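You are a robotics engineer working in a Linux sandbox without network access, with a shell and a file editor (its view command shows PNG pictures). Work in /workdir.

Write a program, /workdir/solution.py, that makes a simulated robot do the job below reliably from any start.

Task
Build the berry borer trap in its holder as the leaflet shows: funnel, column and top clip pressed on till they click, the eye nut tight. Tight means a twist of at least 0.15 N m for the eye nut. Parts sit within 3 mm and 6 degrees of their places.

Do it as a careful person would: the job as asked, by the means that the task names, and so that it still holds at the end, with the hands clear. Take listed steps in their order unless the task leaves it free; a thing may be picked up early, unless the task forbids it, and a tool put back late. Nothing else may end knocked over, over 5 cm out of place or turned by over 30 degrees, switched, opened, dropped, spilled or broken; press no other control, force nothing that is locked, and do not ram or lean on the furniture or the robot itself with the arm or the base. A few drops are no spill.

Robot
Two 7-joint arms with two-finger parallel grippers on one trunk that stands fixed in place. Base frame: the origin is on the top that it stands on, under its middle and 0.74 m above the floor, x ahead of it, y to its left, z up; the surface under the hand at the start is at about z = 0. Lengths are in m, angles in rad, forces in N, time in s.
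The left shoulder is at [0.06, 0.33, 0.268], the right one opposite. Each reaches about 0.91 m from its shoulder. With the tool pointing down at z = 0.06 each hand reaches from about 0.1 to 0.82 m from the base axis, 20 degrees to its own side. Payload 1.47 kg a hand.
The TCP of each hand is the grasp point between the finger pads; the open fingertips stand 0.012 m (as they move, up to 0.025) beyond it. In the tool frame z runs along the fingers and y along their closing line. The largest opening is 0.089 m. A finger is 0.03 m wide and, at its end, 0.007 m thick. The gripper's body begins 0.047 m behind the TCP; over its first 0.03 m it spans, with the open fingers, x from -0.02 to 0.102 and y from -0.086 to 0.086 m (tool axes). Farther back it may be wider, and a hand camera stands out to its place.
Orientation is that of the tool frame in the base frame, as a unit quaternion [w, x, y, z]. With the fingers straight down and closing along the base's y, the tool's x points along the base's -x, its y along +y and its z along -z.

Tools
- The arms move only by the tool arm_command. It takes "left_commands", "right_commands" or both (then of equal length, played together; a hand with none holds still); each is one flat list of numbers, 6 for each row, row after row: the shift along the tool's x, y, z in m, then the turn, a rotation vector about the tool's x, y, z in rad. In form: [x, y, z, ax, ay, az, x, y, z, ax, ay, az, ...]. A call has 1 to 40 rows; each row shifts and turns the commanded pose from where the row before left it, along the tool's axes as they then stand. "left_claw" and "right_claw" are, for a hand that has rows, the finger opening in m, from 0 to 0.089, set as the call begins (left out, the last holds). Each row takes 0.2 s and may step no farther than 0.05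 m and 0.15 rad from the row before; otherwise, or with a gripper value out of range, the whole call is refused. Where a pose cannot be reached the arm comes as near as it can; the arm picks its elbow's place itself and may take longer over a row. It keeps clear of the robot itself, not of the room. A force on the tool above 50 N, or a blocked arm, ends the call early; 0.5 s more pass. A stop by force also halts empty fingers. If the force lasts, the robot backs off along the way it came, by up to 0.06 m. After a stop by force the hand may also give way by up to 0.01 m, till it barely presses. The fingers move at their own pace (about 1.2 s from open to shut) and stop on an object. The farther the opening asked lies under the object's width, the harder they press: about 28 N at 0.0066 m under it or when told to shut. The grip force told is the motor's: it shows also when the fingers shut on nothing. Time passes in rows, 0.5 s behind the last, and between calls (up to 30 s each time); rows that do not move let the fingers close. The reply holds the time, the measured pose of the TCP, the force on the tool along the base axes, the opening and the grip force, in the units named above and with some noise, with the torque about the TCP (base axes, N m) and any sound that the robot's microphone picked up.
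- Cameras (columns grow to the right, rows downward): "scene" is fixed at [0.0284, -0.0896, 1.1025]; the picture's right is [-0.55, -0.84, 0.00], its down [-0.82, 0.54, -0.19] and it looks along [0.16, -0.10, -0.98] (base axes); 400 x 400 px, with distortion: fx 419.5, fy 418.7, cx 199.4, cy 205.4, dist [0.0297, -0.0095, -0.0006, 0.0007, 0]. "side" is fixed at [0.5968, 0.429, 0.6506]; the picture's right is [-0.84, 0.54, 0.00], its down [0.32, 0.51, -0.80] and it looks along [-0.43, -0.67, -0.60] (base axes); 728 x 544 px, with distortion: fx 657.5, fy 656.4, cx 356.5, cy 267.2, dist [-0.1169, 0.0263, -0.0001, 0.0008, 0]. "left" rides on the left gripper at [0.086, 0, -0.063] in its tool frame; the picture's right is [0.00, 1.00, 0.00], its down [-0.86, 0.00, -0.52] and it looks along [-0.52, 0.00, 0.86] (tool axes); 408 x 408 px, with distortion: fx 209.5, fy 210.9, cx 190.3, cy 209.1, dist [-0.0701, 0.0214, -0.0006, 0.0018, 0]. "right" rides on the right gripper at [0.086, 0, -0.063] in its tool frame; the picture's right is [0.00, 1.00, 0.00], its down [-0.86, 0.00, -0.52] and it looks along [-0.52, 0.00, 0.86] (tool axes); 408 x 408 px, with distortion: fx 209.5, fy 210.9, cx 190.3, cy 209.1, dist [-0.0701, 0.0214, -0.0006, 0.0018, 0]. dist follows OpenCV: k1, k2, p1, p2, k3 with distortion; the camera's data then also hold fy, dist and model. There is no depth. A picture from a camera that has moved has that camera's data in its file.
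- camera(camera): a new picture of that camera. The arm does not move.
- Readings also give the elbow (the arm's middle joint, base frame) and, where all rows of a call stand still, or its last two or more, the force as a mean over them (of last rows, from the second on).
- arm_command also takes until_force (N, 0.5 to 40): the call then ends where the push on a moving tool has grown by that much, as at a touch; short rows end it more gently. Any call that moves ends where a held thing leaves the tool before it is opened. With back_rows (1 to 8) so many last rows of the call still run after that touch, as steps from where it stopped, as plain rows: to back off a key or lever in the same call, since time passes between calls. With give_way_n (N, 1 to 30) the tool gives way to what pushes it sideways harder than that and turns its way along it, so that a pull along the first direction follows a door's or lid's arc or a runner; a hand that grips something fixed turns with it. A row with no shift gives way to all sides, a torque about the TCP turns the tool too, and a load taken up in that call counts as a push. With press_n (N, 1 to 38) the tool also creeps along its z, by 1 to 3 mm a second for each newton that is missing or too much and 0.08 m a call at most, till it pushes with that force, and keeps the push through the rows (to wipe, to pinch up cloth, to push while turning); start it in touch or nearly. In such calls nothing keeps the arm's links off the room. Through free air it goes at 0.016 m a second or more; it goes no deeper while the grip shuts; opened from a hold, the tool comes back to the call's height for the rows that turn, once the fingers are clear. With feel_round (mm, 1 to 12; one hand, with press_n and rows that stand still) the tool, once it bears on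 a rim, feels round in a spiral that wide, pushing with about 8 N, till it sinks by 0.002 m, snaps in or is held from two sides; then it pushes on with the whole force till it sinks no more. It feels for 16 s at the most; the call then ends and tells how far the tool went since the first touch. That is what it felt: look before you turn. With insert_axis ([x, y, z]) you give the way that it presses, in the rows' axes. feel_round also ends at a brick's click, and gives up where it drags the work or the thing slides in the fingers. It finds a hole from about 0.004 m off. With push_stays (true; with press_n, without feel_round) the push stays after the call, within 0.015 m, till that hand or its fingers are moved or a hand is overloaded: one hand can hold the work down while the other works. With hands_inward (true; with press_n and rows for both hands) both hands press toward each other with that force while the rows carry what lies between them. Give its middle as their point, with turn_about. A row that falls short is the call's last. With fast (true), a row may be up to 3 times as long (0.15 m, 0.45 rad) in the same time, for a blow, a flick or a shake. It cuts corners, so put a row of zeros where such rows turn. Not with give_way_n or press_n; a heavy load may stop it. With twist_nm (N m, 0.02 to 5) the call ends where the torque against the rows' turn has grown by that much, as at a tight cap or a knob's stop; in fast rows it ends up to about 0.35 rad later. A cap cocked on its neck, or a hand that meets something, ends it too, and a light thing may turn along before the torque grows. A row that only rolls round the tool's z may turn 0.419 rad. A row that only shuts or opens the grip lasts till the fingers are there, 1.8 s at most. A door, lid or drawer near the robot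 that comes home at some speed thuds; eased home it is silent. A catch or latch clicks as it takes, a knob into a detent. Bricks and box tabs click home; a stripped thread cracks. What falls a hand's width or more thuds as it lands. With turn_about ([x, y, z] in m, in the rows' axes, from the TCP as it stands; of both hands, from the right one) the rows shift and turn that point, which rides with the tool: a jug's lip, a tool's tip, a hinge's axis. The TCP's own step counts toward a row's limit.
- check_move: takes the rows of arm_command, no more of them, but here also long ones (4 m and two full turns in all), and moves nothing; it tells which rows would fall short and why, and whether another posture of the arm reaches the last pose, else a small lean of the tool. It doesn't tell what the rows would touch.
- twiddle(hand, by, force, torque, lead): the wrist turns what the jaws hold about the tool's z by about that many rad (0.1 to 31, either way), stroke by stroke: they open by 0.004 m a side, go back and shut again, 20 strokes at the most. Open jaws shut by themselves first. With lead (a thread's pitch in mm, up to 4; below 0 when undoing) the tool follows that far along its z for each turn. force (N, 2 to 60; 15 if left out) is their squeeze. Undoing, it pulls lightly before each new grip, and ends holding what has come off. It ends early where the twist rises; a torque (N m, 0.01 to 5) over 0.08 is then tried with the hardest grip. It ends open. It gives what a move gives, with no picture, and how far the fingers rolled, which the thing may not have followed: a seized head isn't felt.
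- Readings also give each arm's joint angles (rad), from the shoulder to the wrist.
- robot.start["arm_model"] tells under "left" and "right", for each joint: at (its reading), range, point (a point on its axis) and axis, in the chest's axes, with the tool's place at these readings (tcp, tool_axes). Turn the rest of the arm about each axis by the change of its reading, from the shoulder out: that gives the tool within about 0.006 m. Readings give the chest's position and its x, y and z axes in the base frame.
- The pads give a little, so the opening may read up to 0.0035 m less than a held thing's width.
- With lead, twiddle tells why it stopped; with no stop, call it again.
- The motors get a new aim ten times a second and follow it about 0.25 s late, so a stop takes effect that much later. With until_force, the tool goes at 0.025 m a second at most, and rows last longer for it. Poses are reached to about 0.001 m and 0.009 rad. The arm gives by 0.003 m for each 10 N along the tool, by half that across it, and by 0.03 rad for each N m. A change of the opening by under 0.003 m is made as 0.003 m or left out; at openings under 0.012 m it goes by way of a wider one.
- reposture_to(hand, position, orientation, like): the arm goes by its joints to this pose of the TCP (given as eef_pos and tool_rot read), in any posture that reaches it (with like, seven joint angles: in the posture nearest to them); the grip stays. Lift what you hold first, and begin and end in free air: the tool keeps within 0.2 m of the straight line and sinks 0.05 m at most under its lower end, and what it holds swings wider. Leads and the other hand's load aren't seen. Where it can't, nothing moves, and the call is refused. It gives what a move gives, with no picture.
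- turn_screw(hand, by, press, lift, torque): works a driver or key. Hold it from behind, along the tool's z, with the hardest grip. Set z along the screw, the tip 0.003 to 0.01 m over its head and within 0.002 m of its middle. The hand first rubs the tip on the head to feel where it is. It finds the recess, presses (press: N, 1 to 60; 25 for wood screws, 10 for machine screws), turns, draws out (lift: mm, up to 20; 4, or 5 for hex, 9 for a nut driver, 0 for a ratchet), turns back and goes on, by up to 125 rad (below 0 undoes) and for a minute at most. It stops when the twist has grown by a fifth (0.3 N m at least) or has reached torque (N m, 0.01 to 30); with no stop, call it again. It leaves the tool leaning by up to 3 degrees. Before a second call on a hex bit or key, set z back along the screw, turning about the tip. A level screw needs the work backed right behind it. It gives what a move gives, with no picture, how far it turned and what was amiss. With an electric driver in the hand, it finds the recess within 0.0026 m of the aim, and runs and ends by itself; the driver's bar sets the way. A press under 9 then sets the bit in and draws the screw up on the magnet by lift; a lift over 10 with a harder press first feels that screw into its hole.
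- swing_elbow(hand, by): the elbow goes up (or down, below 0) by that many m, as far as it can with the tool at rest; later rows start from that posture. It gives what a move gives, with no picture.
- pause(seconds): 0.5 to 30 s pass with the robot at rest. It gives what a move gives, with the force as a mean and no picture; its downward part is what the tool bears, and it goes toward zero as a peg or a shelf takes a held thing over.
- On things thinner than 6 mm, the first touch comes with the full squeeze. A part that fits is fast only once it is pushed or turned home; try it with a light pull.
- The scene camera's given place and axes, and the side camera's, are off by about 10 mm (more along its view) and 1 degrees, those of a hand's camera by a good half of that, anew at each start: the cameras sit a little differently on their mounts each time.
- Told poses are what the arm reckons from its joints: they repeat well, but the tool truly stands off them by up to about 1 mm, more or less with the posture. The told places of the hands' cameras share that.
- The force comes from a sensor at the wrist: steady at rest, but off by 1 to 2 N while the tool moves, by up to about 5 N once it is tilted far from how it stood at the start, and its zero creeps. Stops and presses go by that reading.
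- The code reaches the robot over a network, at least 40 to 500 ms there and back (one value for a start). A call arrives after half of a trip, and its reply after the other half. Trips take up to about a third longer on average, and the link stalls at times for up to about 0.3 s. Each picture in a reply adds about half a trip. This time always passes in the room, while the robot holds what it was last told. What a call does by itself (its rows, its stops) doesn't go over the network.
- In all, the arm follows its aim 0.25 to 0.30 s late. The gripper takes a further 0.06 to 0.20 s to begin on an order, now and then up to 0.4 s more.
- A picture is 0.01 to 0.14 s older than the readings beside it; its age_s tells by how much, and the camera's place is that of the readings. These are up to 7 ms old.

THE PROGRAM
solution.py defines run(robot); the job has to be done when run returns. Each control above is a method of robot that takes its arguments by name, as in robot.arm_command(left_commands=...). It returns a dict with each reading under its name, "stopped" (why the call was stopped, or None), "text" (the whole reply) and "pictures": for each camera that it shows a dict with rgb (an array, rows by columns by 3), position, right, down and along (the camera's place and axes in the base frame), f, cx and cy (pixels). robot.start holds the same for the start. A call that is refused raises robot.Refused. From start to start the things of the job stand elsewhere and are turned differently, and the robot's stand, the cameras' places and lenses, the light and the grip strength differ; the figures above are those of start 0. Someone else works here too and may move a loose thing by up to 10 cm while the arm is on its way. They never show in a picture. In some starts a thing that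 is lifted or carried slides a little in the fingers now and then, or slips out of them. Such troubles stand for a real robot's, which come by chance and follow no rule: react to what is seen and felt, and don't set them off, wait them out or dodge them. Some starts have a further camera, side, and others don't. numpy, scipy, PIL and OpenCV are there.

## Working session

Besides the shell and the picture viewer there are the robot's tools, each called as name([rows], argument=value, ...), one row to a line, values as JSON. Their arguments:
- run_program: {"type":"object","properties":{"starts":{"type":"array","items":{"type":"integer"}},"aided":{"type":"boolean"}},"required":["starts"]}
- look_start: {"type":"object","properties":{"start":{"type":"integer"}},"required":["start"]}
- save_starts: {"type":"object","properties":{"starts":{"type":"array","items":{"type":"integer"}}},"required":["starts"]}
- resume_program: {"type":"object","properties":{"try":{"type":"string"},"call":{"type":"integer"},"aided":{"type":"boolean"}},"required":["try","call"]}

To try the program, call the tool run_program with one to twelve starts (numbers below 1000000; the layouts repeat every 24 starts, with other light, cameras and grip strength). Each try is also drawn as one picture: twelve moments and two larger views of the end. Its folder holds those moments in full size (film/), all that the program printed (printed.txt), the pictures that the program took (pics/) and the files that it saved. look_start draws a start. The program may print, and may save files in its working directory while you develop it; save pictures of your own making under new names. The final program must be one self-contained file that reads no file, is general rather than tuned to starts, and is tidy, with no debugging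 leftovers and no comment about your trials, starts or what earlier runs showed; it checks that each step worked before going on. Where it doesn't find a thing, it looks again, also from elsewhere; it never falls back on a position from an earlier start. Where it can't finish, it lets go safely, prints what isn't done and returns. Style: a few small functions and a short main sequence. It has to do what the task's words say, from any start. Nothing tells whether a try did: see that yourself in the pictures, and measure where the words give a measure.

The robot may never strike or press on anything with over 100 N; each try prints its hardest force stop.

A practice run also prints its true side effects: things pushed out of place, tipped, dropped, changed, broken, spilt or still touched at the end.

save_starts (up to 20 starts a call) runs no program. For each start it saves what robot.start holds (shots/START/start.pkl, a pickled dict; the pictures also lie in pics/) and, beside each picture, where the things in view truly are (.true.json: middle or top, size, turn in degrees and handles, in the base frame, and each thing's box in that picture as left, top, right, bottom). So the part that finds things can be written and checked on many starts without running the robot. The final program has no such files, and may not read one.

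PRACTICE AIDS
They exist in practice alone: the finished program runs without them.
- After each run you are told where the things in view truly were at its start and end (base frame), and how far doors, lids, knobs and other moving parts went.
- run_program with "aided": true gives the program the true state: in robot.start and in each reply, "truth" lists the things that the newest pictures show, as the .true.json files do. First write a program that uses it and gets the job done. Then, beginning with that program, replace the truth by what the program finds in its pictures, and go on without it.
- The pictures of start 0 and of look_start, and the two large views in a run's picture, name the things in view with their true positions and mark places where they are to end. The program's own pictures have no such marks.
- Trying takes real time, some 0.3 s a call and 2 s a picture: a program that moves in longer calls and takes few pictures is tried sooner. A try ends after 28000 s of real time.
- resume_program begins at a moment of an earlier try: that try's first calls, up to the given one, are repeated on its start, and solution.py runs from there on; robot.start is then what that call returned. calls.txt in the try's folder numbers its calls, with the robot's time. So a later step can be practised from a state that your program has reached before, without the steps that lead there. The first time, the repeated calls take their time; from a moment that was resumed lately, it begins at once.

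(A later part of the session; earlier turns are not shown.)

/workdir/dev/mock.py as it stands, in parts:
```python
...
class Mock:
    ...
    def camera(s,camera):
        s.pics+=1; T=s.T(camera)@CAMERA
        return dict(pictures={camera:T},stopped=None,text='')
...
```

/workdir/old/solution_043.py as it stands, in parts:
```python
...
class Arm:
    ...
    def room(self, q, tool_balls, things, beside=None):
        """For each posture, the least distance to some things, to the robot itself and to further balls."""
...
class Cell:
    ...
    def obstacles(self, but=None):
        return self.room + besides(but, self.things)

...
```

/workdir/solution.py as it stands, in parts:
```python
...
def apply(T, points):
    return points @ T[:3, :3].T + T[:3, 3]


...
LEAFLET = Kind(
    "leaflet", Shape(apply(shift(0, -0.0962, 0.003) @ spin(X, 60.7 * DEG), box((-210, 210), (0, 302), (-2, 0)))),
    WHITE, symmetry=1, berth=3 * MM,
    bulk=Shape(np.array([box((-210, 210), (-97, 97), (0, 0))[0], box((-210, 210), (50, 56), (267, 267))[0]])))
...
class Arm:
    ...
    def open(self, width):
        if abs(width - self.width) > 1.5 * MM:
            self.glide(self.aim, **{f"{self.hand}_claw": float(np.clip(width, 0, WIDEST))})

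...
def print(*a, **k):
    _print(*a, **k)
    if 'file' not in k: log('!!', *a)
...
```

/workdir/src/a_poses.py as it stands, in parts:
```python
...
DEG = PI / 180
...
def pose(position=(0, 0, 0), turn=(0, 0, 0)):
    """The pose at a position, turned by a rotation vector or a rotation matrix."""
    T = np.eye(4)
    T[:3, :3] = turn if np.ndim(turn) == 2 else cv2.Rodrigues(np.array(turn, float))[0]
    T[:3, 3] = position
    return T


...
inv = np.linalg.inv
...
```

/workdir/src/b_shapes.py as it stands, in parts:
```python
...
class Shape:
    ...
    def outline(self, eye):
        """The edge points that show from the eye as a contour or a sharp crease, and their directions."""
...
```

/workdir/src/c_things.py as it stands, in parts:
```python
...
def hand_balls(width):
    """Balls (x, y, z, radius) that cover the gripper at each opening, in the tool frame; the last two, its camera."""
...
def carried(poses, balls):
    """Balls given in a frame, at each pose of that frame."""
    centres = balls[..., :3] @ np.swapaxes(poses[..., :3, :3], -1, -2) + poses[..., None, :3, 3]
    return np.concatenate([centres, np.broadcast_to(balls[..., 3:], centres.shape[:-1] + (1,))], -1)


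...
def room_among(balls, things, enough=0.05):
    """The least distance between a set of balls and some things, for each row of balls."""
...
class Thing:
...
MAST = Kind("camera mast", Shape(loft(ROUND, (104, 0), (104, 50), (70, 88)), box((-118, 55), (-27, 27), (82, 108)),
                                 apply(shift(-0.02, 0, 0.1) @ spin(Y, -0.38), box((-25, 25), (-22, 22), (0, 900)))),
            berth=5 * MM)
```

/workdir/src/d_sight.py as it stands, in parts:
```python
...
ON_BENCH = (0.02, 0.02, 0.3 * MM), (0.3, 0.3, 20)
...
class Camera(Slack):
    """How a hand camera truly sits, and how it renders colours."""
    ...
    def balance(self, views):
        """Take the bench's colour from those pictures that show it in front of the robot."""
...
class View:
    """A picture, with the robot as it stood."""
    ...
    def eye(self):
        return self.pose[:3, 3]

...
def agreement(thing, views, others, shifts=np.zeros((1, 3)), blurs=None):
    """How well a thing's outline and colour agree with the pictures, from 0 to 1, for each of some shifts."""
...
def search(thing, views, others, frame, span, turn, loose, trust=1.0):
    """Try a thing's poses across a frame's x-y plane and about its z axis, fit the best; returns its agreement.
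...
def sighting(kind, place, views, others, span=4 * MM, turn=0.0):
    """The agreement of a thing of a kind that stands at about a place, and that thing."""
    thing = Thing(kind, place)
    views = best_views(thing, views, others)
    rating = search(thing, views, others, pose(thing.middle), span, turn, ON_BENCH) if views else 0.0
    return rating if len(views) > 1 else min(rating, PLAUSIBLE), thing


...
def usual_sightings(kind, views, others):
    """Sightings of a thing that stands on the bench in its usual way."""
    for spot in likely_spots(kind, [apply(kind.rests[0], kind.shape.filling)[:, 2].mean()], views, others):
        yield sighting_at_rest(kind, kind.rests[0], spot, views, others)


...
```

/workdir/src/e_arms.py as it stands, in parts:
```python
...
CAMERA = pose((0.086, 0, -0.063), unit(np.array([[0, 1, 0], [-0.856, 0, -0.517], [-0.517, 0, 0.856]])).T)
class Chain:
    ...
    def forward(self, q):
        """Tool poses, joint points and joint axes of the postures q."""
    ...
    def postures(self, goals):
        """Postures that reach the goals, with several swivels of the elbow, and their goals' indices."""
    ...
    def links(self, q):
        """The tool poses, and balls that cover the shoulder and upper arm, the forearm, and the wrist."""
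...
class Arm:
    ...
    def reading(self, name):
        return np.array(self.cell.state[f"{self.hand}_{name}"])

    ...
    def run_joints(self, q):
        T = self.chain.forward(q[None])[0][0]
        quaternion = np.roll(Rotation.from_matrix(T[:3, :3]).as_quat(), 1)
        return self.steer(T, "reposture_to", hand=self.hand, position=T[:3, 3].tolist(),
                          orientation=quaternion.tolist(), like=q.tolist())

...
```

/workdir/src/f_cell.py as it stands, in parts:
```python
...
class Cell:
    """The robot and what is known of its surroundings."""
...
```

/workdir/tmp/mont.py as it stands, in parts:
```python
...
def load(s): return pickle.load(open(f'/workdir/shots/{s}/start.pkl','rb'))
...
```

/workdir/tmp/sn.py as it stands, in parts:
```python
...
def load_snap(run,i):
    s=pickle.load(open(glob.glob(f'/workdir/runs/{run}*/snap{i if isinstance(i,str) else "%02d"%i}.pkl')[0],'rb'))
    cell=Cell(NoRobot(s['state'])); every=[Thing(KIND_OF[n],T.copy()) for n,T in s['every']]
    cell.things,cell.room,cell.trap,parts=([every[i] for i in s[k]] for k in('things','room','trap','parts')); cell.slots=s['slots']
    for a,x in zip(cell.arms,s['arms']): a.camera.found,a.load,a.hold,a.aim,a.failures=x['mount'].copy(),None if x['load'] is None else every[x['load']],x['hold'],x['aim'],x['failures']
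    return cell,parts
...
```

run_program(starts=[405])

```text
start 405: the program ran to its end; ended at 221 s after 106 calls; force stops 0; side effects: none; picture: runs/044_start405/film.png
truly, at the start (base frame, m): catch jar middle [0.404, -0.216, 0.031], turned 92.0 degrees; lift strainer middle [0.215, -0.078, 0.039], turned 106.0 degrees; trap vane middle [0.71, -0.064, 0.04], turned -3.0 degrees; trap vane middle [0.712, -0.028, 0.04], turned -3.0 degrees; trap vane middle [0.714, 0.008, 0.04], turned -3.0 degrees; trap vane middle [0.716, 0.044, 0.04], turned -3.0 degrees; lure vial middle [0.38, -0.043, 0.026], turned 167.0 degrees; rain roof middle [0.868, -0.231, 0.016], turned -103.0 degrees; trap funnel middle [0.265, 0.169, 0.038], turned 79.0 degrees; slotted column middle [0.7, -0.186, 0.018], turned -20.0 degrees; top clip middle [0.42, -0.141, 0.029], turned -92.0 degrees; eye nut middle [0.049, -0.192, 0.008], turned 8.0 degrees; leaflet middle [0.624, 0.211, 0.133], turned -11.0 degrees
truly, at the end (base frame, m): catch jar middle [0.497, -0.041, 0.039], turned 87.0 degrees; lift strainer middle [0.497, -0.042, 0.051], turned 87.0 degrees; trap vane middle [0.71, -0.064, 0.04], turned -3.0 degrees; trap vane middle [0.712, -0.028, 0.04], turned -3.0 degrees; trap vane middle [0.714, 0.008, 0.04], turned -3.0 degrees; trap vane middle [0.716, 0.044, 0.04], turned -3.0 degrees; lure vial middle [0.38, -0.043, 0.026], turned 167.0 degrees; rain roof middle [0.868, -0.231, 0.016], turned -103.0 degrees; trap funnel middle [0.265, 0.169, 0.038], turned 79.0 degrees; slotted column middle [0.7, -0.186, 0.018], turned -20.0 degrees; top clip middle [0.42, -0.141, 0.029], turned -92.0 degrees; eye nut middle [0.049, -0.192, 0.008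], turned 8.0 degrees; leaflet middle [0.624, 0.211, 0.133], turned -11.0 degrees
```

```bash
cd /workdir && cp old/solution_043.py solution.py && grep -E "FOUND|MOUNTS|STEP|!!" runs/044_start405/trace.txt; cat tmp/sn.py; diff <(cut -d' ' -f1,4 runs/043_start405/calls.txt | head -106) <(cut -d' ' -f1,4 runs/044_start405/calls.txt) | head; export OMP_NUM_THREADS=1 OPENBLAS_NUM_THREADS=1; python3 - <<'E'
import pickle,numpy as np,solution as S,json,glob
s=pickle.load(open('runs/044_start405/snap00.pkl','rb'))
for n,T in s['every']:
    if n=='leaflet': print(T.round(3), S.apply(T,S.LEAFLET.bulk.middle), np.degrees(np.arctan2(T[1,0],T[0,0])))
for r in ('043','044'):
    print(r)
    for f in sorted(glob.glob(f'runs/{r}_start405/pics/*left.json'))[1:22]:
        j=json.load(open(f)); print(f.split('/')[-1], j['position'], j['along'])
E
```

```text
   FOUND holder at [500.0, -37.0, 16.0] lean 0 best 0.59 of 10
   FOUND row of vanes at [710.0, -9.0, 48.0] lean 0 best 0.47 of 2
   FOUND funnel at [265.0, 169.0, 38.0] lean 0 best 0.38 of 1
   FOUND rain roof at [866.0, -231.0, 15.0] lean 0 best 0.56 of 1
   FOUND catch jar at [402.0, -216.0, 31.0] lean 0 best 0.51 of 2
   FOUND column at [700.0, -186.0, 18.0] lean 90 best 0.55 of 16
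   FOUND top clip at [420.0, -141.0, 28.0] lean 0 best 0.50 of 1
   FOUND lift strainer at [215.0, -78.0, 39.0] lean 0 best 0.41 of 1
   FOUND lure vial at [381.0, -44.0, 26.0] lean 0 best 0.63 of 1
   FOUND eye nut at [48.0, -191.0, 8.0] lean 110 best 0.39 of 1
   MOUNTS [[-0.5, -6.2, -3.1, 0.9, 0.3, 0.6], [0.3, 5.1, 4.5, -0.1, 0.9, 0.1]]
== STEP 0 catch jar after call 54 clock 120 cpu 42
== STEP 1 lift strainer after call 79 clock 173 cpu 46
== STEP 2 funnel after call 106 clock 221 cpu 49
exec(open('/workdir/tmp/cs.py').read().split("if __name__")[0])
def load_snap(run,i):
    s=pickle.load(open(glob.glob(f'/workdir/runs/{run}*/snap{i if isinstance(i,str) else "%02d"%i}.pkl')[0],'rb'))
    cell=Cell(NoRobot(s['state'])); every=[Thing(KIND_OF[n],T.copy()) for n,T in s['every']]
    cell.things,cell.room,cell.trap,parts=([every[i] for i in s[k]] for k in('things','room','trap','parts')); cell.slots=s['slots']
    for a,x in zip(cell.arms,s['arms']): a.camera.found,a.load,a.hold,a.aim,a.failures=x['mount'].copy(),None if x['load'] is None else every[x['load']],x['hold'],x['aim'],x['failures']
    return cell,parts
def topmap(cell,balls=(),out='/tmp/a.png',k=900):
    im=np.full((int(1.4*k),int(1.3*k),3),255,np.uint8); f=lambda p:np.stack([(p[...,0]+0.2)*k,(0.6-p[...,1])*k],-1).astype(np.int32)
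    for t in cell.things+cell.room[1:2]:
        for so in t.kind.bulk.solids: cv2.polylines(im,[cv2.convexHull(f(apply(t.pose,so.reshape(-1,3))))],True,(0,0,0),1)
    for b in list(balls)+[a.chain.base[i] for a in cell.arms for i in(0,5)]: cv2.circle(im,tuple(map(int,f(b))),int(b[3]*k),(0,0,255),1)
    cv2.imwrite(out,im)
22,25c22,25
< 22 reposture_to
< 23 camera
< 24 reposture_to
< 25 camera
---
> 22 camera
> 23 reposture_to
> 24 camera
> 25 reposture_to
[[ 0.982  0.189  0.002  0.623]
 [-0.189  0.982  0.007  0.211]
 [-0.    -0.007  1.    -0.   ]
 [ 0.     0.     0.     1.   ]] [0.62298164 0.21193348 0.13328411] -10.89844158973673
043
005_left.json [0.4017, 0.2297, 0.4631] [-0.4945, -0.1524, -0.8558]
010_left.json [0.2945, 0.2862, 0.4638] [0.1555, -0.4916, -0.8569]
015_left.json [0.2387, 0.1796, 0.4631] [0.4918, 0.1502, -0.8577]
020_left.json [0.3454, 0.1232, 0.4639] [-0.153, 0.4941, -0.8559]
030_left.json [0.3419, -0.0425, 0.2852] [0.5817, -0.0005, -0.8134]
032_left.json [0.3845, -0.1449, 0.286] [0.4085, 0.4135, -0.8137]
034_left.json [0.3911, -0.1402, 0.197] [0.5181, 0.5148, -0.6832]
045_left.json [0.4029, -0.0068, 0.1853] [0.6087, -0.2506, -0.7529]
048_left.json [0.4613, -0.1468, 0.1855] [0.2493, 0.6127, -0.75]
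071_left.json [0.2768, -0.0422, 0.1363] [0.9683, 0.002, -0.2495]
074_left.json [0.2767, -0.0424, 0.1364] [0.9684, 0.0013, -0.2493]
078_left.json [0.4124, 0.1602, 0.137] [0.3689, -0.8951, -0.2503]
085_left.json [0.4123, 0.1601, 0.1371] [0.368, -0.8954, -0.2505]
100_left.json [0.3206, -0.041, 0.1539] [0.9116, 0.1499, -0.3828]
104_left.json [0.3204, -0.041, 0.1543] [0.9117, 0.1497, -0.3826]
108_left.json [0.4117, 0.16, 0.1734] [0.3709, -0.8948, -0.2485]
116_left.json [0.4117, 0.1599, 0.1735] [0.3709, -0.8947, -0.2488]
132_left.json [0.495, 0.1766, 0.173] [0.0012, -0.969, -0.2469]
135_left.json [0.495, 0.1767, 0.1734] [0.002, -0.9688, -0.2476]
139_left.json [0.3206, -0.0416, 0.1533] [0.9109, 0.1523, -0.3833]
166_left.json [0.3203, -0.0418, 0.2118] [0.9107, 0.1526, -0.3838]
044
005_left.json [0.401, 0.2304, 0.4634] [-0.4951, -0.155, -0.8549]
010_left.json [0.2947, 0.2866, 0.4631] [0.1537, -0.4926, -0.8566]
015_left.json [0.2385, 0.1795, 0.4636] [0.4924, 0.152, -0.857]
020_left.json [0.3456, 0.1232, 0.4629] [-0.1541, 0.4946, -0.8554]
034_left.json [0.3692, 0.0162, 0.1974] [0.6747, -0.2779, -0.6839]
045_left.json [0.4004, 0.0032, 0.1851] [0.61, -0.2492, -0.7522]
047_left.json [0.4592, -0.1368, 0.1845] [0.2494, 0.6132, -0.7495]
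085_left.json [0.4951, 0.1327, 0.1171] [0.0044, -0.9691, -0.2468]
088_left.json [0.4952, 0.1329, 0.1172] [0.004, -0.9691, -0.2468]
091_left.json [0.353, 0.0174, 0.1536] [0.7999, -0.1714, -0.5752]
099_left.json [0.3528, 0.0177, 0.1537] [0.7999, -0.1711, -0.5752]
115_left.json [0.4948, 0.1328, 0.1537] [-0.0, -0.9698, -0.2443]
118_left.json [0.495, 0.133, 0.1543] [0.0008, -0.9696, -0.2449]
122_left.json [0.3344, -0.1081, 0.1536] [0.7843, 0.4855, -0.386]
130_left.json [0.3345, -0.108, 0.1537] [0.7838, 0.4859, -0.3865]
```

```bash
cd /workdir && cat tmp/cs.py | head -40; cat > tmp/lf2.py <<'E'
import sys; sys.path.insert(0,'/workdir')
import glob,json
exec(''.join(open(f).read() for f in sorted(glob.glob('/workdir/src/[a-y]_*.py'))))
np.set_printoptions(precision=3,suppress=True,linewidth=200)
cams={'left':Camera(),'right':Camera()}
def load(f):
    j=json.load(open(f)); j['rgb']=cv2.imread(f[:-4]+'png')[...,::-1].copy()
    T=pose(j['position'],Rotation.from_matrix(np.c_[j['right'],j['down'],j['along']]).as_matrix())@inv(CAMERA)
    v=View(j,cams[f.split('_')[-1][:-5]],carried(T,hand_balls(0.0888)[:-2])); v.name=f.split('/')[-1][:-5]; return v
fs=[f for f in sorted(glob.glob('/workdir/runs/043_start405/pics/*.json')) if '000_' not in f]
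views=[load(f) for f in fs[:8]]
for c in cams.values(): c.balance(views)
things=[Thing(MAST,np.eye(4))]
res=list(usual_sightings(LEAFLET,views,things))
for r,l in res: print(round(r,3),l.pose[:3,3],np.degrees(np.arctan2(l.pose[1,0],l.pose[0,0])).round(1))
true=Thing(LEAFLET,pose((0.623,0.211,0),-10.9*DEG*Z))
r,l=sighting(LEAFLET,true.pose,views,things); print('true',r,l.pose[:3,3])
ims=[]
for v in views:
    im=v.image[...,::-1].astype(np.uint8).copy()
    for t,c in((res[0][1],(0,0,255)),(true,(0,255,0))):
        for p in v.outline(t,things)[1]: cv2.circle(im,tuple(map(int,p)),0,c,-1)
    ims.append(im)
cv2.imwrite('/tmp/a.png',np.vstack([np.hstack(ims[:4]),np.hstack(ims[4:])]))
E
export OMP_NUM_THREADS=1 OPENBLAS_NUM_THREADS=1; python3 tmp/lf2.py
```

```text
# view cases: cs.py RUN case [case...]
exec(open('/workdir/tmp/base2.py').read())
KIND_OF={v.name:v for v in KINDS}
BC={}
class NoRobot:
    def __init__(s,st): s.start=st
def load_case(run,i,which='before'):
    d=pickle.load(open(glob.glob(f'/workdir/runs/{run}*/case{i:03d}.pkl')[0],'rb')); s=d[which]
    cell=Cell(NoRobot(s['state'])); every=[Thing(KIND_OF[n],T.copy()) for n,T in s['every']]
    cell.things,cell.room,cell.trap,parts,extra=([every[i] for i in s[k]] for k in('things','room','trap','parts','extra')); cell.slots=s['slots']
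    for a,x in zip(cell.arms,s['arms']): a.camera.found,a.load,a.hold,a.aim=x['mount'].copy(),None if x['load'] is None else every[x['load']],x['hold'],x['aim']
    views=[View(dict(r,rgb=cv2.imdecode(r['png'],1)),cell.arms[r['arm']].camera,r['balls']) for r in d['views']]
    for v,r,dr in zip(views,d['views'],d['drifts']): v.drift.found=dr if which=='after' else r['drift']
    for k,(a,x) in enumerate(zip(cell.arms,s['arms'])):
        if x.get('bench') is not None: a.camera.bench_colour=x['bench']
        elif i==0: a.camera.balance(views[:8]); BC[run,k]=a.camera.bench_colour
        else:
            if (run,k) not in BC and glob.glob(f'/workdir/runs/{run}*/case000.pkl'): load_case(run,0)
            a.camera.bench_colour=BC.get((run,k),np.array([4.7,0.1,0.17]))
    return d,cell,extra[0],views
def tiles(cell,part,views,label='',size=400,raw=False,span=1.0):
    ims=[]
    for v in views:
        r=max(18,span*(part.kind.shape.radius+0.02)*210/np.linalg.norm(v.eye-part.middle)); r=min(r,200)
        ths=[] if raw else list({id(t):t for t in cell.trap+[part]}.values())
        ims.append(cv2.resize(overlay(v,ths,cell.things,scale=size/2/r,crop=(part.middle,r),label=label),(size,size)))
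    return ims
if __name__=='__main__' and sys.argv[0].endswith('cs.py'):
    ims=[]; raw='raw' in sys.argv; args=[a for a in sys.argv[2:] if a!='raw']
    for i in args:
        d,cell,part,views=load_case(sys.argv[1],int(i),'after')
        ims+=tiles(cell,part,views[-4:],f"{i} {d['kind']} {np.round(d['ratings'][-1:],2)}")
        if raw: ims+=tiles(cell,part,views[-4:],'',raw=True)
    montage(ims,4)
0.327 [0.636 0.212 0.   ] -10.5
0.12 [ 0.058 -0.279 -0.   ] -2.2
0.17 [-0.31  -0.459  0.   ] -69.5
0.083 [ 0.002  0.364 -0.   ] 178.1
0.163 [-0.101  0.319  0.   ] -163.3
true 0.2376396924388384 [0.618 0.215 0.   ]
```

View /tmp/a.png

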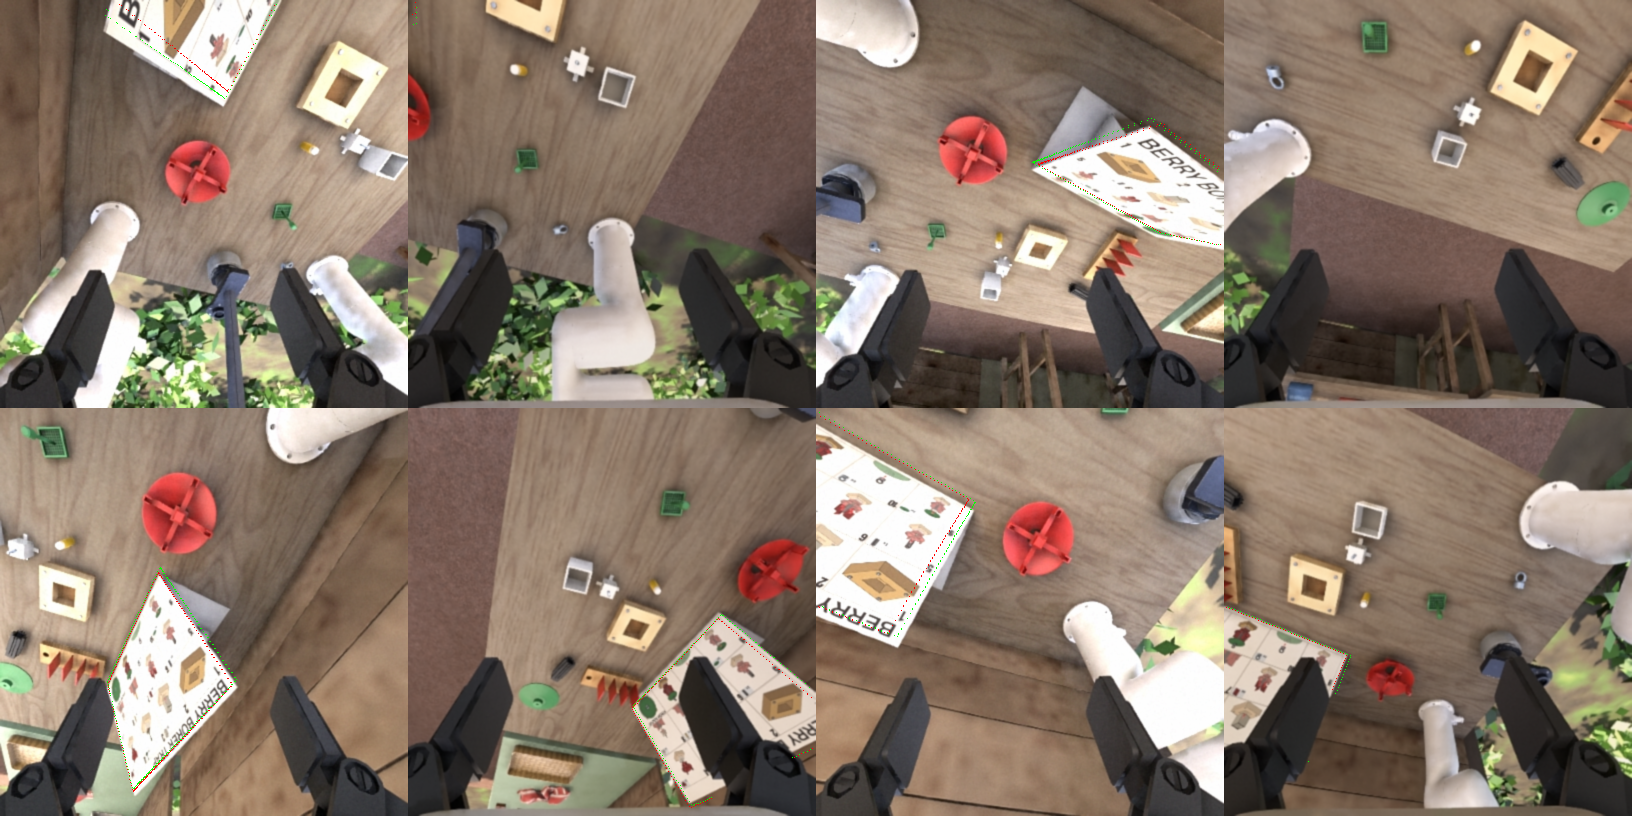

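```bash
cd /workdir && cat > tmp/lf3.py <<'E'
exec(open('/workdir/tmp/lf2.py').read().split("res=list")[0])
import pickle
true=Thing(LEAFLET,pose((0.624,0.211,0),-10.9*DEG*Z))
end=Thing(LEAFLET,pose((0.646,0.198,0),-9*DEG*Z))
s=pickle.load(open('/workdir/runs/044_start405/snap00.pkl','rb'))
class NoRobot:
    def __init__(s,st): s.start=st
cell=Cell(NoRobot(s['state'])); arm=cell.arms[0]
for c,a in zip(cams.values(),s['arms']): c.found=a['mount']
allv=[load(f) for f in fs]
for v in allv:
    if 'left' not in v.name: continue
    T=v.told@inv(CAMERA)
    hb=carried(T,hand_balls(0.0888))
    i,q=arm.chain.postures(T[None])
    if not len(q): continue
    _,u,f,w=arm.chain.links(q)
    r=[room_among(hb,[t],0.2) for t in(true,end)]+[room_among(w,[t],0.2).max() for t in(true,end)]
    if min(r)<0.03: print(v.name,T[:3,3],T[:3,0],np.array(r)*1000)
# leaflet as seen in each picture
for v in allv[:34]:
    l=Thing(LEAFLET,true.pose.copy()); n=len(v.outline(l,things)[1])
    if n>40: print(v.name,n,'true %.2f end %.2f'%(agreement(true,[v],things)[0],agreement(end,[v],things)[0]))
l=Thing(LEAFLET,pose((0.636,0.212,0),-10.5*DEG*Z))
print(search(l,allv[:18],things,pose(l.middle),0.025,0.07,ON_BENCH),l.pose)
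E
export OMP_NUM_THREADS=1 OPENBLAS_NUM_THREADS=1; python3 tmp/lf3.py; sed -n 51,90p runs/043_start405/calls.txt | tr '\n' ';'
```

```text
078_left [0.453 0.063 0.152] [-0.275  0.66  -0.699] [29.378 15.214 44.404 29.31 ]
085_left [0.452 0.063 0.152] [-0.273  0.661 -0.699] [29.525 15.359 44.639 29.541]
132_left [0.495 0.071 0.188] [-0.006  0.712 -0.702] [17.849  6.055 40.167 28.299]
135_left [0.495 0.071 0.189] [-0.006  0.713 -0.701] [17.961  6.166 40.399 28.527]
205_left [0.563 0.063 0.25 ] [ 0.681 -0.718  0.147] [52.699 45.397 14.582 10.3  ]
213_left [0.563 0.063 0.25 ] [ 0.681 -0.717  0.146] [52.704 45.402 14.565 10.304]
312_left [0.477 0.047 0.23 ] [0.924 0.351 0.15 ] [74.234 60.646  9.928 22.783]
315_left [0.477 0.047 0.231] [0.924 0.351 0.151] [74.243 60.656  9.945 22.885]
005_left 111 true 0.32 end -0.02
010_left 188 true 0.36 end 0.16
015_left 287 true 0.53 end 0.07
017_right 177 true 0.52 end 0.10
020_left 145 true 0.41 end -0.03
023_right 82 true 0.38 end 0.08
026_right 92 true 0.48 end 0.12
030_left 102 true 0.46 end 0.09
032_left 113 true 0.47 end 0.06
034_left 110 true 0.46 end 0.04
038_right 64 true 0.45 end 0.10
040_right 83 true 0.46 end 0.09
045_left 62 true 0.37 end 0.05
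048_left 61 true 0.30 end 0.07
055_right 42 true 0.32 end 0.11
059_right 64 true 0.18 end 0.07
071_left 94 true 0.39 end 0.12
072_right 56 true 0.04 end -0.02
074_left 94 true 0.40 end 0.12
079_right 46 true 0.00 end -0.01
086_right 50 true 0.26 end 0.06
100_left 91 true 0.16 end 0.40
101_right 76 true 0.03 end 0.10
104_left 90 true 0.15 end 0.40
109_right 66 true 0.02 end 0.07
117_right 62 true -0.00 end 0.14
0.7008219151365258 [[ 0.981  0.192  0.001  0.624]
 [-0.192  0.981  0.01   0.21 ]
 [ 0.001 -0.01   1.    -0.   ]
 [ 0.     0.     0.     1.   ]]
51 112.5 s reposture_to;52 113.9 s reposture_to;53 116.9 s reposture_to;54 120.0 s reposture_to;55 120.1 s camera;56 120.4 s camera;57 122.7 s arm_command;58 122.8 s camera;59 125.9 s reposture_to;60 129.3 s reposture_to;61 129.4 s camera;62 129.7 s camera;63 131.9 s arm_command;64 136.9 s arm_command;65 138.2 s arm_command;66 139.5 s arm_command;67 139.7 s camera;68 140.0 s camera;69 142.6 s arm_command;70 144.8 s reposture_to;71 144.9 s camera;72 146.1 s arm_command;73 149.2 s arm_command;74 150.7 s arm_command;75 152.2 s arm_command;76 155.0 s reposture_to;77 157.7 s reposture_to;78 161.6 s reposture_to;79 162.9 s reposture_to;80 163.1 s camera;81 163.3 s camera;82 166.8 s arm_command;83 167.0 s camera;84 171.8 s reposture_to;85 173.4 s reposture_to;86 173.6 s camera;87 173.9 s camera;88 176.7 s arm_command;89 185.4 s arm_command;90 186.7 s arm_command;
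```

```bash
cd /workdir && cat > solution.py <<'E'
def run(robot):
    print(robot.start["left_joint angles"], robot.start["right_joint angles"], robot.start["left_width"])
    print([l for l in robot.start.get("text","").splitlines() if not l.startswith(("left_","right_","chest"))][:5])
E
```

```text
(no output)
```

resume_program(try="043_start405", call=76)

```text
start 405: the program ran to its end; ended at 155 s after 0 calls; force stops 0; side effects: bt strainer is still touched; picture: runs/045_start405/film.png
truly, at the start (base frame, m): catch jar middle [0.404, -0.216, 0.031], turned 92.0 degrees; lift strainer middle [0.215, -0.078, 0.039], turned 106.0 degrees; trap vane middle [0.71, -0.064, 0.04], turned -3.0 degrees; trap vane middle [0.712, -0.028, 0.04], turned -3.0 degrees; trap vane middle [0.714, 0.008, 0.04], turned -3.0 degrees; trap vane middle [0.716, 0.044, 0.04], turned -3.0 degrees; lure vial middle [0.38, -0.043, 0.026], turned 167.0 degrees; rain roof middle [0.868, -0.231, 0.016], turned -103.0 degrees; trap funnel middle [0.265, 0.169, 0.038], turned 79.0 degrees; slotted column middle [0.7, -0.186, 0.018], turned -20.0 degrees; top clip middle [0.42, -0.141, 0.029], turned -92.0 degrees; eye nut middle [0.049, -0.192, 0.008], turned 8.0 degrees; leaflet middle [0.624, 0.211, 0.133], turned -11.0 degrees
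truly, at the end (base frame, m): catch jar middle [0.496, -0.042, 0.039], turned 87.0 degrees; lift strainer middle [0.215, -0.078, 0.12], turned 106.0 degrees; trap vane middle [0.71, -0.064, 0.04], turned -3.0 degrees; trap vane middle [0.712, -0.028, 0.04], turned -3.0 degrees; trap vane middle [0.714, 0.008, 0.04], turned -3.0 degrees; trap vane middle [0.716, 0.044, 0.04], turned -3.0 degrees; lure vial middle [0.38, -0.043, 0.026], turned 167.0 degrees; rain roof middle [0.868, -0.231, 0.016], turned -103.0 degrees; trap funnel middle [0.265, 0.169, 0.038], turned 79.0 degrees; slotted column middle [0.7, -0.186, 0.018], turned -20.0 degrees; top clip middle [0.42, -0.141, 0.029], turned -92.0 degrees; eye nut middle [0.049, -0.192, 0.008], turned 8.0 degrees; leaflet middle [0.624, 0.211, 0.133], turned -11.0 degrees
[0.227, -0.606, 0.021, 2.231, 0.016, 1.511, 1.553] [0.963, -0.538, 0.056, 2.719, 0.035, 0.962, 2.276] 0.0888
['clock: 155.0']
```

resume_program(try="043_start405", call=77)

```text
start 405: the program ran to its end; ended at 158 s after 0 calls; force stops 0; side effects: bt strainer is still touched; picture: runs/046_start405/film.png
truly, at the start (base frame, m): catch jar middle [0.404, -0.216, 0.031], turned 92.0 degrees; lift strainer middle [0.215, -0.078, 0.039], turned 106.0 degrees; trap vane middle [0.71, -0.064, 0.04], turned -3.0 degrees; trap vane middle [0.712, -0.028, 0.04], turned -3.0 degrees; trap vane middle [0.714, 0.008, 0.04], turned -3.0 degrees; trap vane middle [0.716, 0.044, 0.04], turned -3.0 degrees; lure vial middle [0.38, -0.043, 0.026], turned 167.0 degrees; rain roof middle [0.868, -0.231, 0.016], turned -103.0 degrees; trap funnel middle [0.265, 0.169, 0.038], turned 79.0 degrees; slotted column middle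 [0.7, -0.186, 0.018], turned -20.0 degrees; top clip middle [0.42, -0.141, 0.029], turned -92.0 degrees; eye nut middle [0.049, -0.192, 0.008], turned 8.0 degrees; leaflet middle [0.624, 0.211, 0.133], turned -11.0 degrees
truly, at the end (base frame, m): catch jar middle [0.496, -0.042, 0.039], turned 87.0 degrees; lift strainer middle [0.494, -0.041, 0.151], turned 87.0 degrees; trap vane middle [0.71, -0.064, 0.04], turned -3.0 degrees; trap vane middle [0.712, -0.028, 0.04], turned -3.0 degrees; trap vane middle [0.714, 0.008, 0.04], turned -3.0 degrees; trap vane middle [0.716, 0.044, 0.04], turned -3.0 degrees; lure vial middle [0.38, -0.043, 0.026], turned 167.0 degrees; rain roof middle [0.868, -0.231, 0.016], turned -103.0 degrees; trap funnel middle [0.265, 0.169, 0.038], turned 79.0 degrees; slotted column middle [0.7, -0.186, 0.018], turned -20.0 degrees; top clip middle [0.42, -0.141, 0.029], turned -92.0 degrees; eye nut middle [0.049, -0.192, 0.008], turned 8.0 degrees; leaflet middle [0.624, 0.211, 0.133], turned -11.0 degrees
[0.229, -0.604, 0.023, 2.231, 0.016, 1.511, 1.553] [0.592, 0.197, -0.009, 1.887, 0.003, 1.058, 2.201] 0.0888
['clock: 157.7']
```

resume_program(try="043_start405", call=78)

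```text
start 405: the program ran to its end; ended at 162 s after 0 calls; force stops 0; side effects: bt strainer is still touched; picture: runs/047_start405/film.png
truly, at the start (base frame, m): catch jar middle [0.404, -0.216, 0.031], turned 92.0 degrees; lift strainer middle [0.215, -0.078, 0.039], turned 106.0 degrees; trap vane middle [0.71, -0.064, 0.04], turned -3.0 degrees; trap vane middle [0.712, -0.028, 0.04], turned -3.0 degrees; trap vane middle [0.714, 0.008, 0.04], turned -3.0 degrees; trap vane middle [0.716, 0.044, 0.04], turned -3.0 degrees; lure vial middle [0.38, -0.043, 0.026], turned 167.0 degrees; rain roof middle [0.868, -0.231, 0.016], turned -103.0 degrees; trap funnel middle [0.265, 0.169, 0.038], turned 79.0 degrees; slotted column middle [0.7, -0.186, 0.018], turned -20.0 degrees; top clip middle [0.42, -0.141, 0.029], turned -92.0 degrees; eye nut middle [0.049, -0.192, 0.008], turned 8.0 degrees; leaflet middle [0.624, 0.211, 0.133], turned -11.0 degrees
truly, at the end (base frame, m): catch jar middle [0.496, -0.042, 0.039], turned 87.0 degrees; lift strainer middle [0.494, -0.042, 0.151], turned 87.0 degrees; trap vane middle [0.71, -0.064, 0.04], turned -3.0 degrees; trap vane middle [0.712, -0.028, 0.04], turned -3.0 degrees; trap vane middle [0.714, 0.008, 0.04], turned -3.0 degrees; trap vane middle [0.716, 0.044, 0.04], turned -3.0 degrees; lure vial middle [0.38, -0.043, 0.026], turned 167.0 degrees; rain roof middle [0.868, -0.231, 0.016], turned -103.0 degrees; trap funnel middle [0.265, 0.169, 0.038], turned 79.0 degrees; slotted column middle [0.7, -0.186, 0.018], turned -20.0 degrees; top clip middle [0.42, -0.141, 0.029], turned -92.0 degrees; eye nut middle [0.049, -0.192, 0.008], turned 8.0 degrees; leaflet middle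 [0.646, 0.198, 0.133], turned -9.0 degrees
[0.955, -0.3, 0.005, 2.763, -2.381, 0.859, 1.189] [0.592, 0.197, -0.007, 1.887, 0.003, 1.059, 2.201] 0.0888
['clock: 161.6']
```

resume_program(try="043_start405", call=79)

```text
start 405: the program ran to its end; ended at 163 s after 0 calls; force stops 0; side effects: bt strainer is still touched; picture: runs/048_start405/film.png
truly, at the start (base frame, m): catch jar middle [0.404, -0.216, 0.031], turned 92.0 degrees; lift strainer middle [0.215, -0.078, 0.039], turned 106.0 degrees; trap vane middle [0.71, -0.064, 0.04], turned -3.0 degrees; trap vane middle [0.712, -0.028, 0.04], turned -3.0 degrees; trap vane middle [0.714, 0.008, 0.04], turned -3.0 degrees; trap vane middle [0.716, 0.044, 0.04], turned -3.0 degrees; lure vial middle [0.38, -0.043, 0.026], turned 167.0 degrees; rain roof middle [0.868, -0.231, 0.016], turned -103.0 degrees; trap funnel middle [0.265, 0.169, 0.038], turned 79.0 degrees; slotted column middle [0.7, -0.186, 0.018], turned -20.0 degrees; top clip middle [0.42, -0.141, 0.029], turned -92.0 degrees; eye nut middle [0.049, -0.192, 0.008], turned 8.0 degrees; leaflet middle [0.624, 0.211, 0.133], turned -11.0 degrees
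truly, at the end (base frame, m): catch jar middle [0.496, -0.042, 0.039], turned 87.0 degrees; lift strainer middle [0.494, -0.042, 0.151], turned 87.0 degrees; trap vane middle [0.71, -0.064, 0.04], turned -3.0 degrees; trap vane middle [0.712, -0.028, 0.04], turned -3.0 degrees; trap vane middle [0.714, 0.008, 0.04], turned -3.0 degrees; trap vane middle [0.716, 0.044, 0.04], turned -3.0 degrees; lure vial middle [0.38, -0.043, 0.026], turned 167.0 degrees; rain roof middle [0.868, -0.231, 0.016], turned -103.0 degrees; trap funnel middle [0.265, 0.169, 0.038], turned 79.0 degrees; slotted column middle [0.7, -0.186, 0.018], turned -20.0 degrees; top clip middle [0.42, -0.141, 0.029], turned -92.0 degrees; eye nut middle [0.049, -0.192, 0.008], turned 8.0 degrees; leaflet middle [0.646, 0.198, 0.133], turned -9.0 degrees
[0.935, 0.042, -0.021, 2.691, -2.52, 0.86, 1.485] [0.592, 0.197, -0.009, 1.887, 0.003, 1.059, 2.201] 0.0888
['clock: 162.9']
```

```bash
cd /workdir && cp old/solution_043.py solution.py && cat > tmp/lf4.py <<'E'
exec(open('/workdir/tmp/sn.py').read())
cell,parts=load_snap('044_start405',1); arm=cell.arms[0]
true=[t for t in cell.things if t.kind is LEAFLET]
a=np.array([0.229,-0.604,0.023,2.231,0.016,1.511,1.553]); b=np.array([0.955,-0.3,0.005,2.763,-2.381,0.859,1.189]); c=np.array([0.935, 0.042, -0.021, 2.691, -2.52, 0.86, 1.485])
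for a,b in((a,b),(b,c)):
  q=np.linspace(a,b,16)
  T,u,f,w=arm.chain.links(q); h=carried(T,hand_balls(0.0888))
  for k in range(len(q)):
    rh=room_among(h[k][:,None],true,0.3)
    print(k,T[k,:3,3].round(3),[round(1000*float(room_among(x[k],true,0.3))) for x in(u,f,w,h)],rh.argmin(),h[k][rh.argmin()].round(3), round(1000*arm.room(q[k:k+1],hand_balls(0.0888),cell.obstacles())[0]))
E
export OMP_NUM_THREADS=1 OPENBLAS_NUM_THREADS=1; python3 tmp/lf4.py
```

```text
0 [0.35  0.252 0.35 ] [293, 300, 223, 79] 9 [0.399 0.25  0.342 0.004] 10
1 [0.362 0.273 0.336] [291, 293, 205, 55] 9 [0.411 0.269 0.328 0.004] 16
2 [0.376 0.291 0.326] [290, 280, 187, 43] 6 [0.422 0.276 0.317 0.004] 23
3 [0.392 0.303 0.321] [288, 267, 171, 34] 3 [0.432 0.278 0.307 0.004] 30
4 [0.41  0.309 0.32 ] [286, 255, 154, 27] 0 [0.443 0.277 0.299 0.004] 27
5 [0.428 0.308 0.321] [285, 244, 138, 26] 0 [0.457 0.275 0.296 0.004] 26
6 [0.446 0.299 0.323] [283, 233, 143, 30] 0 [0.471 0.266 0.295 0.004] 30
7 [0.462 0.283 0.325] [281, 224, 149, 41] 0 [0.482 0.251 0.293 0.004] 39
8 [0.476 0.259 0.327] [280, 216, 153, 57] 0 [0.491 0.229 0.29  0.004] 38
9 [0.484 0.229 0.325] [278, 209, 150, 70] 18 [0.474 0.275 0.343 0.004] 37
10 [0.487 0.194 0.321] [277, 203, 150, 77] 18 [0.484 0.238 0.345 0.004] 37
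11 [0.484 0.156 0.313] [275, 198, 150, 111] 18 [0.488 0.196 0.342 0.004] 37
12 [0.473 0.117 0.3  ] [274, 195, 149, 127] 41 [0.383 0.142 0.295 0.028] 38
13 [0.455 0.079 0.283] [273, 193, 148, 140] 41 [0.371 0.121 0.281 0.028] 40
14 [0.429 0.043 0.262] [271, 193, 145, 153] 41 [0.355 0.101 0.266 0.028] 42
15 [0.398 0.013 0.238] [270, 194, 142, 163] 41 [0.336 0.083 0.249 0.028] 45
0 [0.398 0.013 0.238] [270, 194, 142, 163] 41 [0.336 0.083 0.249 0.028] 45
1 [0.399 0.012 0.23 ] [270, 190, 141, 160] 41 [0.337 0.082 0.242 0.028] 49
2 [0.4   0.011 0.223] [270, 186, 140, 157] 41 [0.338 0.081 0.235 0.028] 50
3 [0.401 0.011 0.215] [270, 182, 139, 154] 41 [0.339 0.081 0.229 0.028] 50
4 [0.401 0.011 0.207] [270, 178, 138, 151] 41 [0.34  0.08  0.222 0.028] 50
5 [0.402 0.01  0.199] [270, 174, 137, 148] 41 [0.341 0.08  0.215 0.028] 50
6 [0.403 0.01  0.192] [270, 170, 135, 144] 41 [0.342 0.08  0.208 0.028] 50
7 [0.403 0.01  0.184] [270, 166, 134, 141] 41 [0.343 0.08  0.201 0.028] 50
8 [0.404 0.01  0.176] [270, 162, 132, 137] 41 [0.344 0.08  0.194 0.028] 50
9 [0.404 0.01  0.168] [270, 158, 131, 133] 41 [0.344 0.08  0.187 0.028] 50
10 [0.405 0.01  0.16 ] [270, 155, 129, 130] 41 [0.345 0.08  0.179 0.028] 50
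11 [0.405 0.011 0.152] [270, 151, 127, 126] 41 [0.346 0.081 0.172 0.028] 49
12 [0.405 0.011 0.144] [271, 147, 125, 122] 41 [0.346 0.081 0.165 0.028] 46
13 [0.405 0.012 0.135] [271, 143, 124, 117] 41 [0.346 0.082 0.158 0.028] 43
14 [0.405 0.013 0.127] [271, 139, 121, 113] 41 [0.347 0.082 0.15  0.028] 40
15 [0.405 0.014 0.119] [271, 136, 117, 109] 41 [0.347 0.083 0.143 0.028] 33
```

```bash
cd /workdir && cat > tmp/lg.py <<'E'
import json,glob,numpy as np
rows=[]
for f in glob.glob('runs/04[12]_*/legs.txt')+glob.glob('runs/044_*/legs.txt'):
    for l in open(f):
        d=json.loads(l)
        if 'dt' in d:
            dq=np.abs(np.array(d['got'])-d[d['hand']]); rows.append((dq.max(),d['dt'],np.abs(np.array(d['got'])-d['like']).max(),'405' in f))
r=np.array(rows); print(len(r))
for lo in np.arange(0,5,0.4):
    m=(r[:,0]>=lo)&(r[:,0]<lo+0.4)
    if m.any(): print(round(lo,1),m.sum(),np.percentile(r[m,1]-r[m,0],[0,5,25,50,75,95,100]).round(2))
print(np.percentile(r[:,2],[50,90,99,99.9,100]))
print(r[r[:,3]>0][:,:2].round(2).tolist())
E
python3 tmp/lg.py
```

```text
3194
0.0 606 [0.73 0.83 0.94 1.02 1.17 1.84 6.93]
0.4 617 [0.75 0.88 0.99 1.09 1.26 1.89 3.39]
0.8 619 [0.8  0.95 1.05 1.16 1.35 1.99 6.21]
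1.2 563 [0.84 0.99 1.1  1.21 1.46 1.96 3.21]
1.6 215 [0.93 0.99 1.13 1.24 1.43 2.21 4.74]
2.0 157 [1.   1.06 1.17 1.3  1.49 2.12 3.24]
2.4 92 [1.04 1.08 1.17 1.25 1.4  2.29 3.53]
2.8 85 [1.12 1.17 1.26 1.32 1.46 1.85 2.77]
3.2 138 [1.2  1.26 1.41 1.6  1.8  2.2  2.55]
3.6 36 [1.23 1.25 1.34 1.5  1.72 2.13 2.2 ]
4.0 34 [1.29 1.35 1.53 1.63 1.82 2.02 2.22]
4.4 29 [1.34 1.43 1.62 1.74 1.84 2.04 2.24]
4.8 3 [1.42 1.42 1.43 1.45 1.47 1.49 1.49]
[0.02272431 0.07168734 0.18139002 0.35725579 0.57334782]
[[3.2, 4.47], [2.71, 4.23], [1.6, 2.95], [1.56, 2.85], [4.72, 6.45], [1.09, 2.34], [1.57, 2.94], [4.23, 5.85], [0.63, 1.88], [1.49, 2.95], [0.68, 1.93], [1.37, 2.9], [1.82, 2.95], [1.08, 2.35], [2.22, 3.45], [0.84, 2.14], [1.16, 3.22], [1.17, 2.45], [1.64, 2.95], [1.1, 2.52], [1.28, 3.15], [1.55, 2.94], [0.98, 2.42], [1.72, 3.05], [1.53, 2.88], [1.78, 3.18], [4.17, 5.76], [0.7, 1.97], [1.2, 2.25], [0.23, 1.21], [0.46, 1.5], [1.32, 2.39], [1.31, 2.4], [1.35, 2.69], [0.3, 1.4], [0.29, 1.25], [2.39, 3.8], [1.06, 2.11], [0.83, 1.84], [1.28, 2.39], [0.13, 1.0], [0.15, 1.35], [2.77, 4.0]]
```

```bash
cd /workdir && cat src/[a-y]_*.py > solution.py && cat >> solution.py <<'E'

def run(robot):
    import pickle
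    st = pickle.load(open('/workdir/runs/044_start405/snap00.pkl','rb'))['state']
    class R:
        start = dict(st, **robot.start)
        def __getattr__(s, n): return getattr(robot, n)
    cell = Cell(R()); arm = cell.arms[0]
    a = arm.posture; b = np.array([0.955,-0.3,0.005,2.763,-2.381,0.859,1.189])
    for k, q in enumerate(np.linspace(a, b, 16)[1:11], 1):
        arm.run_joints(q)
        print(k, (arm.posture - q).round(2), arm.reading('eef_pos'), arm.reading('force'))
        if k in (3, 4, 5, 6): robot.camera(camera='side'); robot.camera(camera='left')
E
```

```text
(no output)
```

resume_program(try="043_start405", call=77)

```text
start 405: the program ran to its end; ended at 171 s after 18 calls; force stops 0; side effects: bt strainer is still touched; picture: runs/049_start405/film.png
truly, at the start (base frame, m): catch jar middle [0.404, -0.216, 0.031], turned 92.0 degrees; lift strainer middle [0.215, -0.078, 0.039], turned 106.0 degrees; trap vane middle [0.71, -0.064, 0.04], turned -3.0 degrees; trap vane middle [0.712, -0.028, 0.04], turned -3.0 degrees; trap vane middle [0.714, 0.008, 0.04], turned -3.0 degrees; trap vane middle [0.716, 0.044, 0.04], turned -3.0 degrees; lure vial middle [0.38, -0.043, 0.026], turned 167.0 degrees; rain roof middle [0.868, -0.231, 0.016], turned -103.0 degrees; trap funnel middle [0.265, 0.169, 0.038], turned 79.0 degrees; slotted column middle [0.7, -0.186, 0.018], turned -20.0 degrees; top clip middle [0.42, -0.141, 0.029], turned -92.0 degrees; eye nut middle [0.049, -0.192, 0.008], turned 8.0 degrees; leaflet middle [0.624, 0.211, 0.133], turned -11.0 degrees
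truly, at the end (base frame, m): catch jar middle [0.496, -0.042, 0.039], turned 87.0 degrees; lift strainer middle [0.494, -0.042, 0.151], turned 87.0 degrees; trap vane middle [0.71, -0.064, 0.04], turned -3.0 degrees; trap vane middle [0.712, -0.028, 0.04], turned -3.0 degrees; trap vane middle [0.714, 0.008, 0.04], turned -3.0 degrees; trap vane middle [0.716, 0.044, 0.04], turned -3.0 degrees; lure vial middle [0.38, -0.043, 0.026], turned 167.0 degrees; rain roof middle [0.868, -0.231, 0.016], turned -103.0 degrees; trap funnel middle [0.265, 0.169, 0.038], turned 79.0 degrees; slotted column middle [0.7, -0.186, 0.018], turned -20.0 degrees; top clip middle [0.42, -0.141, 0.029], turned -92.0 degrees; eye nut middle [0.049, -0.192, 0.008], turned 8.0 degrees; leaflet middle [0.624, 0.211, 0.133], turned -11.0 degrees
1 [-0.03  0.    0.02 -0.    0.01  0.   -0.02] [0.3621 0.2738 0.3362] [0.  0.1 0.1]
2 [-0.03  0.    0.02 -0.    0.01 -0.   -0.01] [0.3766 0.2904 0.326 ] [-0.2 -0.3 -0.5]
3 [-0.03  0.    0.03  0.    0.01 -0.01 -0.01] [0.3922 0.3029 0.3205] [-0.1 -0.2 -0.1]
4 [-0.04  0.    0.03 -0.    0.02 -0.01 -0.01] [0.4106 0.3089 0.3196] [-0.2 -0.2 -0.6]
5 [-0.  0.  0. -0.  0.  0. -0.] [0.4286 0.3083 0.3209] [ 0.  -0.7 -0.4]
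6 [-0.05 -0.    0.04  0.    0.02 -0.02 -0.01] [0.4464 0.2993 0.3239] [-0.4 -0.6 -0.6]
7 [-0.03 -0.    0.03 -0.    0.01 -0.01 -0.01] [0.4622 0.2825 0.326 ] [-0.1 -0.8 -0.5]
8 [-0.04  0.    0.03 -0.    0.01 -0.01  0.  ] [0.476  0.2594 0.3264] [ 0.  -0.8 -0.5]
9 [-0.03  0.    0.03 -0.    0.01 -0.01 -0.01] [0.4843 0.2291 0.3259] [ 0.  -1.2 -0.3]
10 [-0.    0.    0.   -0.    0.01  0.   -0.  ] [0.487  0.1939 0.3209] [ 0.2 -0.8  0.1]
```

```bash
cd /workdir && cat > tmp/exp_head.py <<'E'

def setup(robot):
    import pickle
    st = pickle.load(open('/workdir/runs/044_start405/snap00.pkl','rb'))['state']
    class R:
        start = dict(st, **robot.start)
        def __getattr__(s, n): return getattr(robot, n)
    cell = Cell(R()); arm = cell.arms[0]
    def pic(): return robot.camera(camera='scene')['pictures']['scene']['rgb']
    im0 = pic(); t = im0[60:150, 300:375]
    def moved():
        r = cv2.matchTemplate(cv2.resize(pic(), None, fx=4, fy=4), cv2.resize(t, None, fx=4, fy=4), cv2.TM_CCOEFF_NORMED)
        _, v, _, p = cv2.minMaxLoc(r); return round(v, 2), p[0] / 4 - 300, p[1] / 4 - 60
    leaf = [Thing(LEAFLET, pose((0.624, 0.211, 0), -10.9 * DEG * Z))]
    def room(a, b):
        return round(1000 * room_among(carried(arm.chain.forward(np.linspace(a, b, 60))[0], hand_balls(0.0888)), leaf, 0.3).min() + 3)
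    return cell, arm, moved, room
A_ = np.array([0.229,-0.604,0.023,2.231,0.016,1.511,1.553]); B_ = np.array([0.955,-0.3,0.005,2.763,-2.381,0.859,1.189])
UP = np.array([0,-1.,0,0,0,0,0])
E
cat src/[a-y]_*.py tmp/exp_head.py > solution.py && cat >> solution.py <<'E'
def run(robot):
    cell, arm, moved, room = setup(robot)
    for d in (0.12, 0.08, 0.05, 0.03, 0.015, 0.0):
        a, b = A_ + d * UP, B_ + d * UP
        arm.run_joints(a); t = cell.state['clock']
        arm.run_joints(b); print(d, room(a, b), round(cell.state['clock'] - t, 1), 'forth', moved())
        if moved()[1] > 0.6: break
        arm.run_joints(a); print(d, room(a, b), 'back', moved())
E
```

```text
(no output)
```

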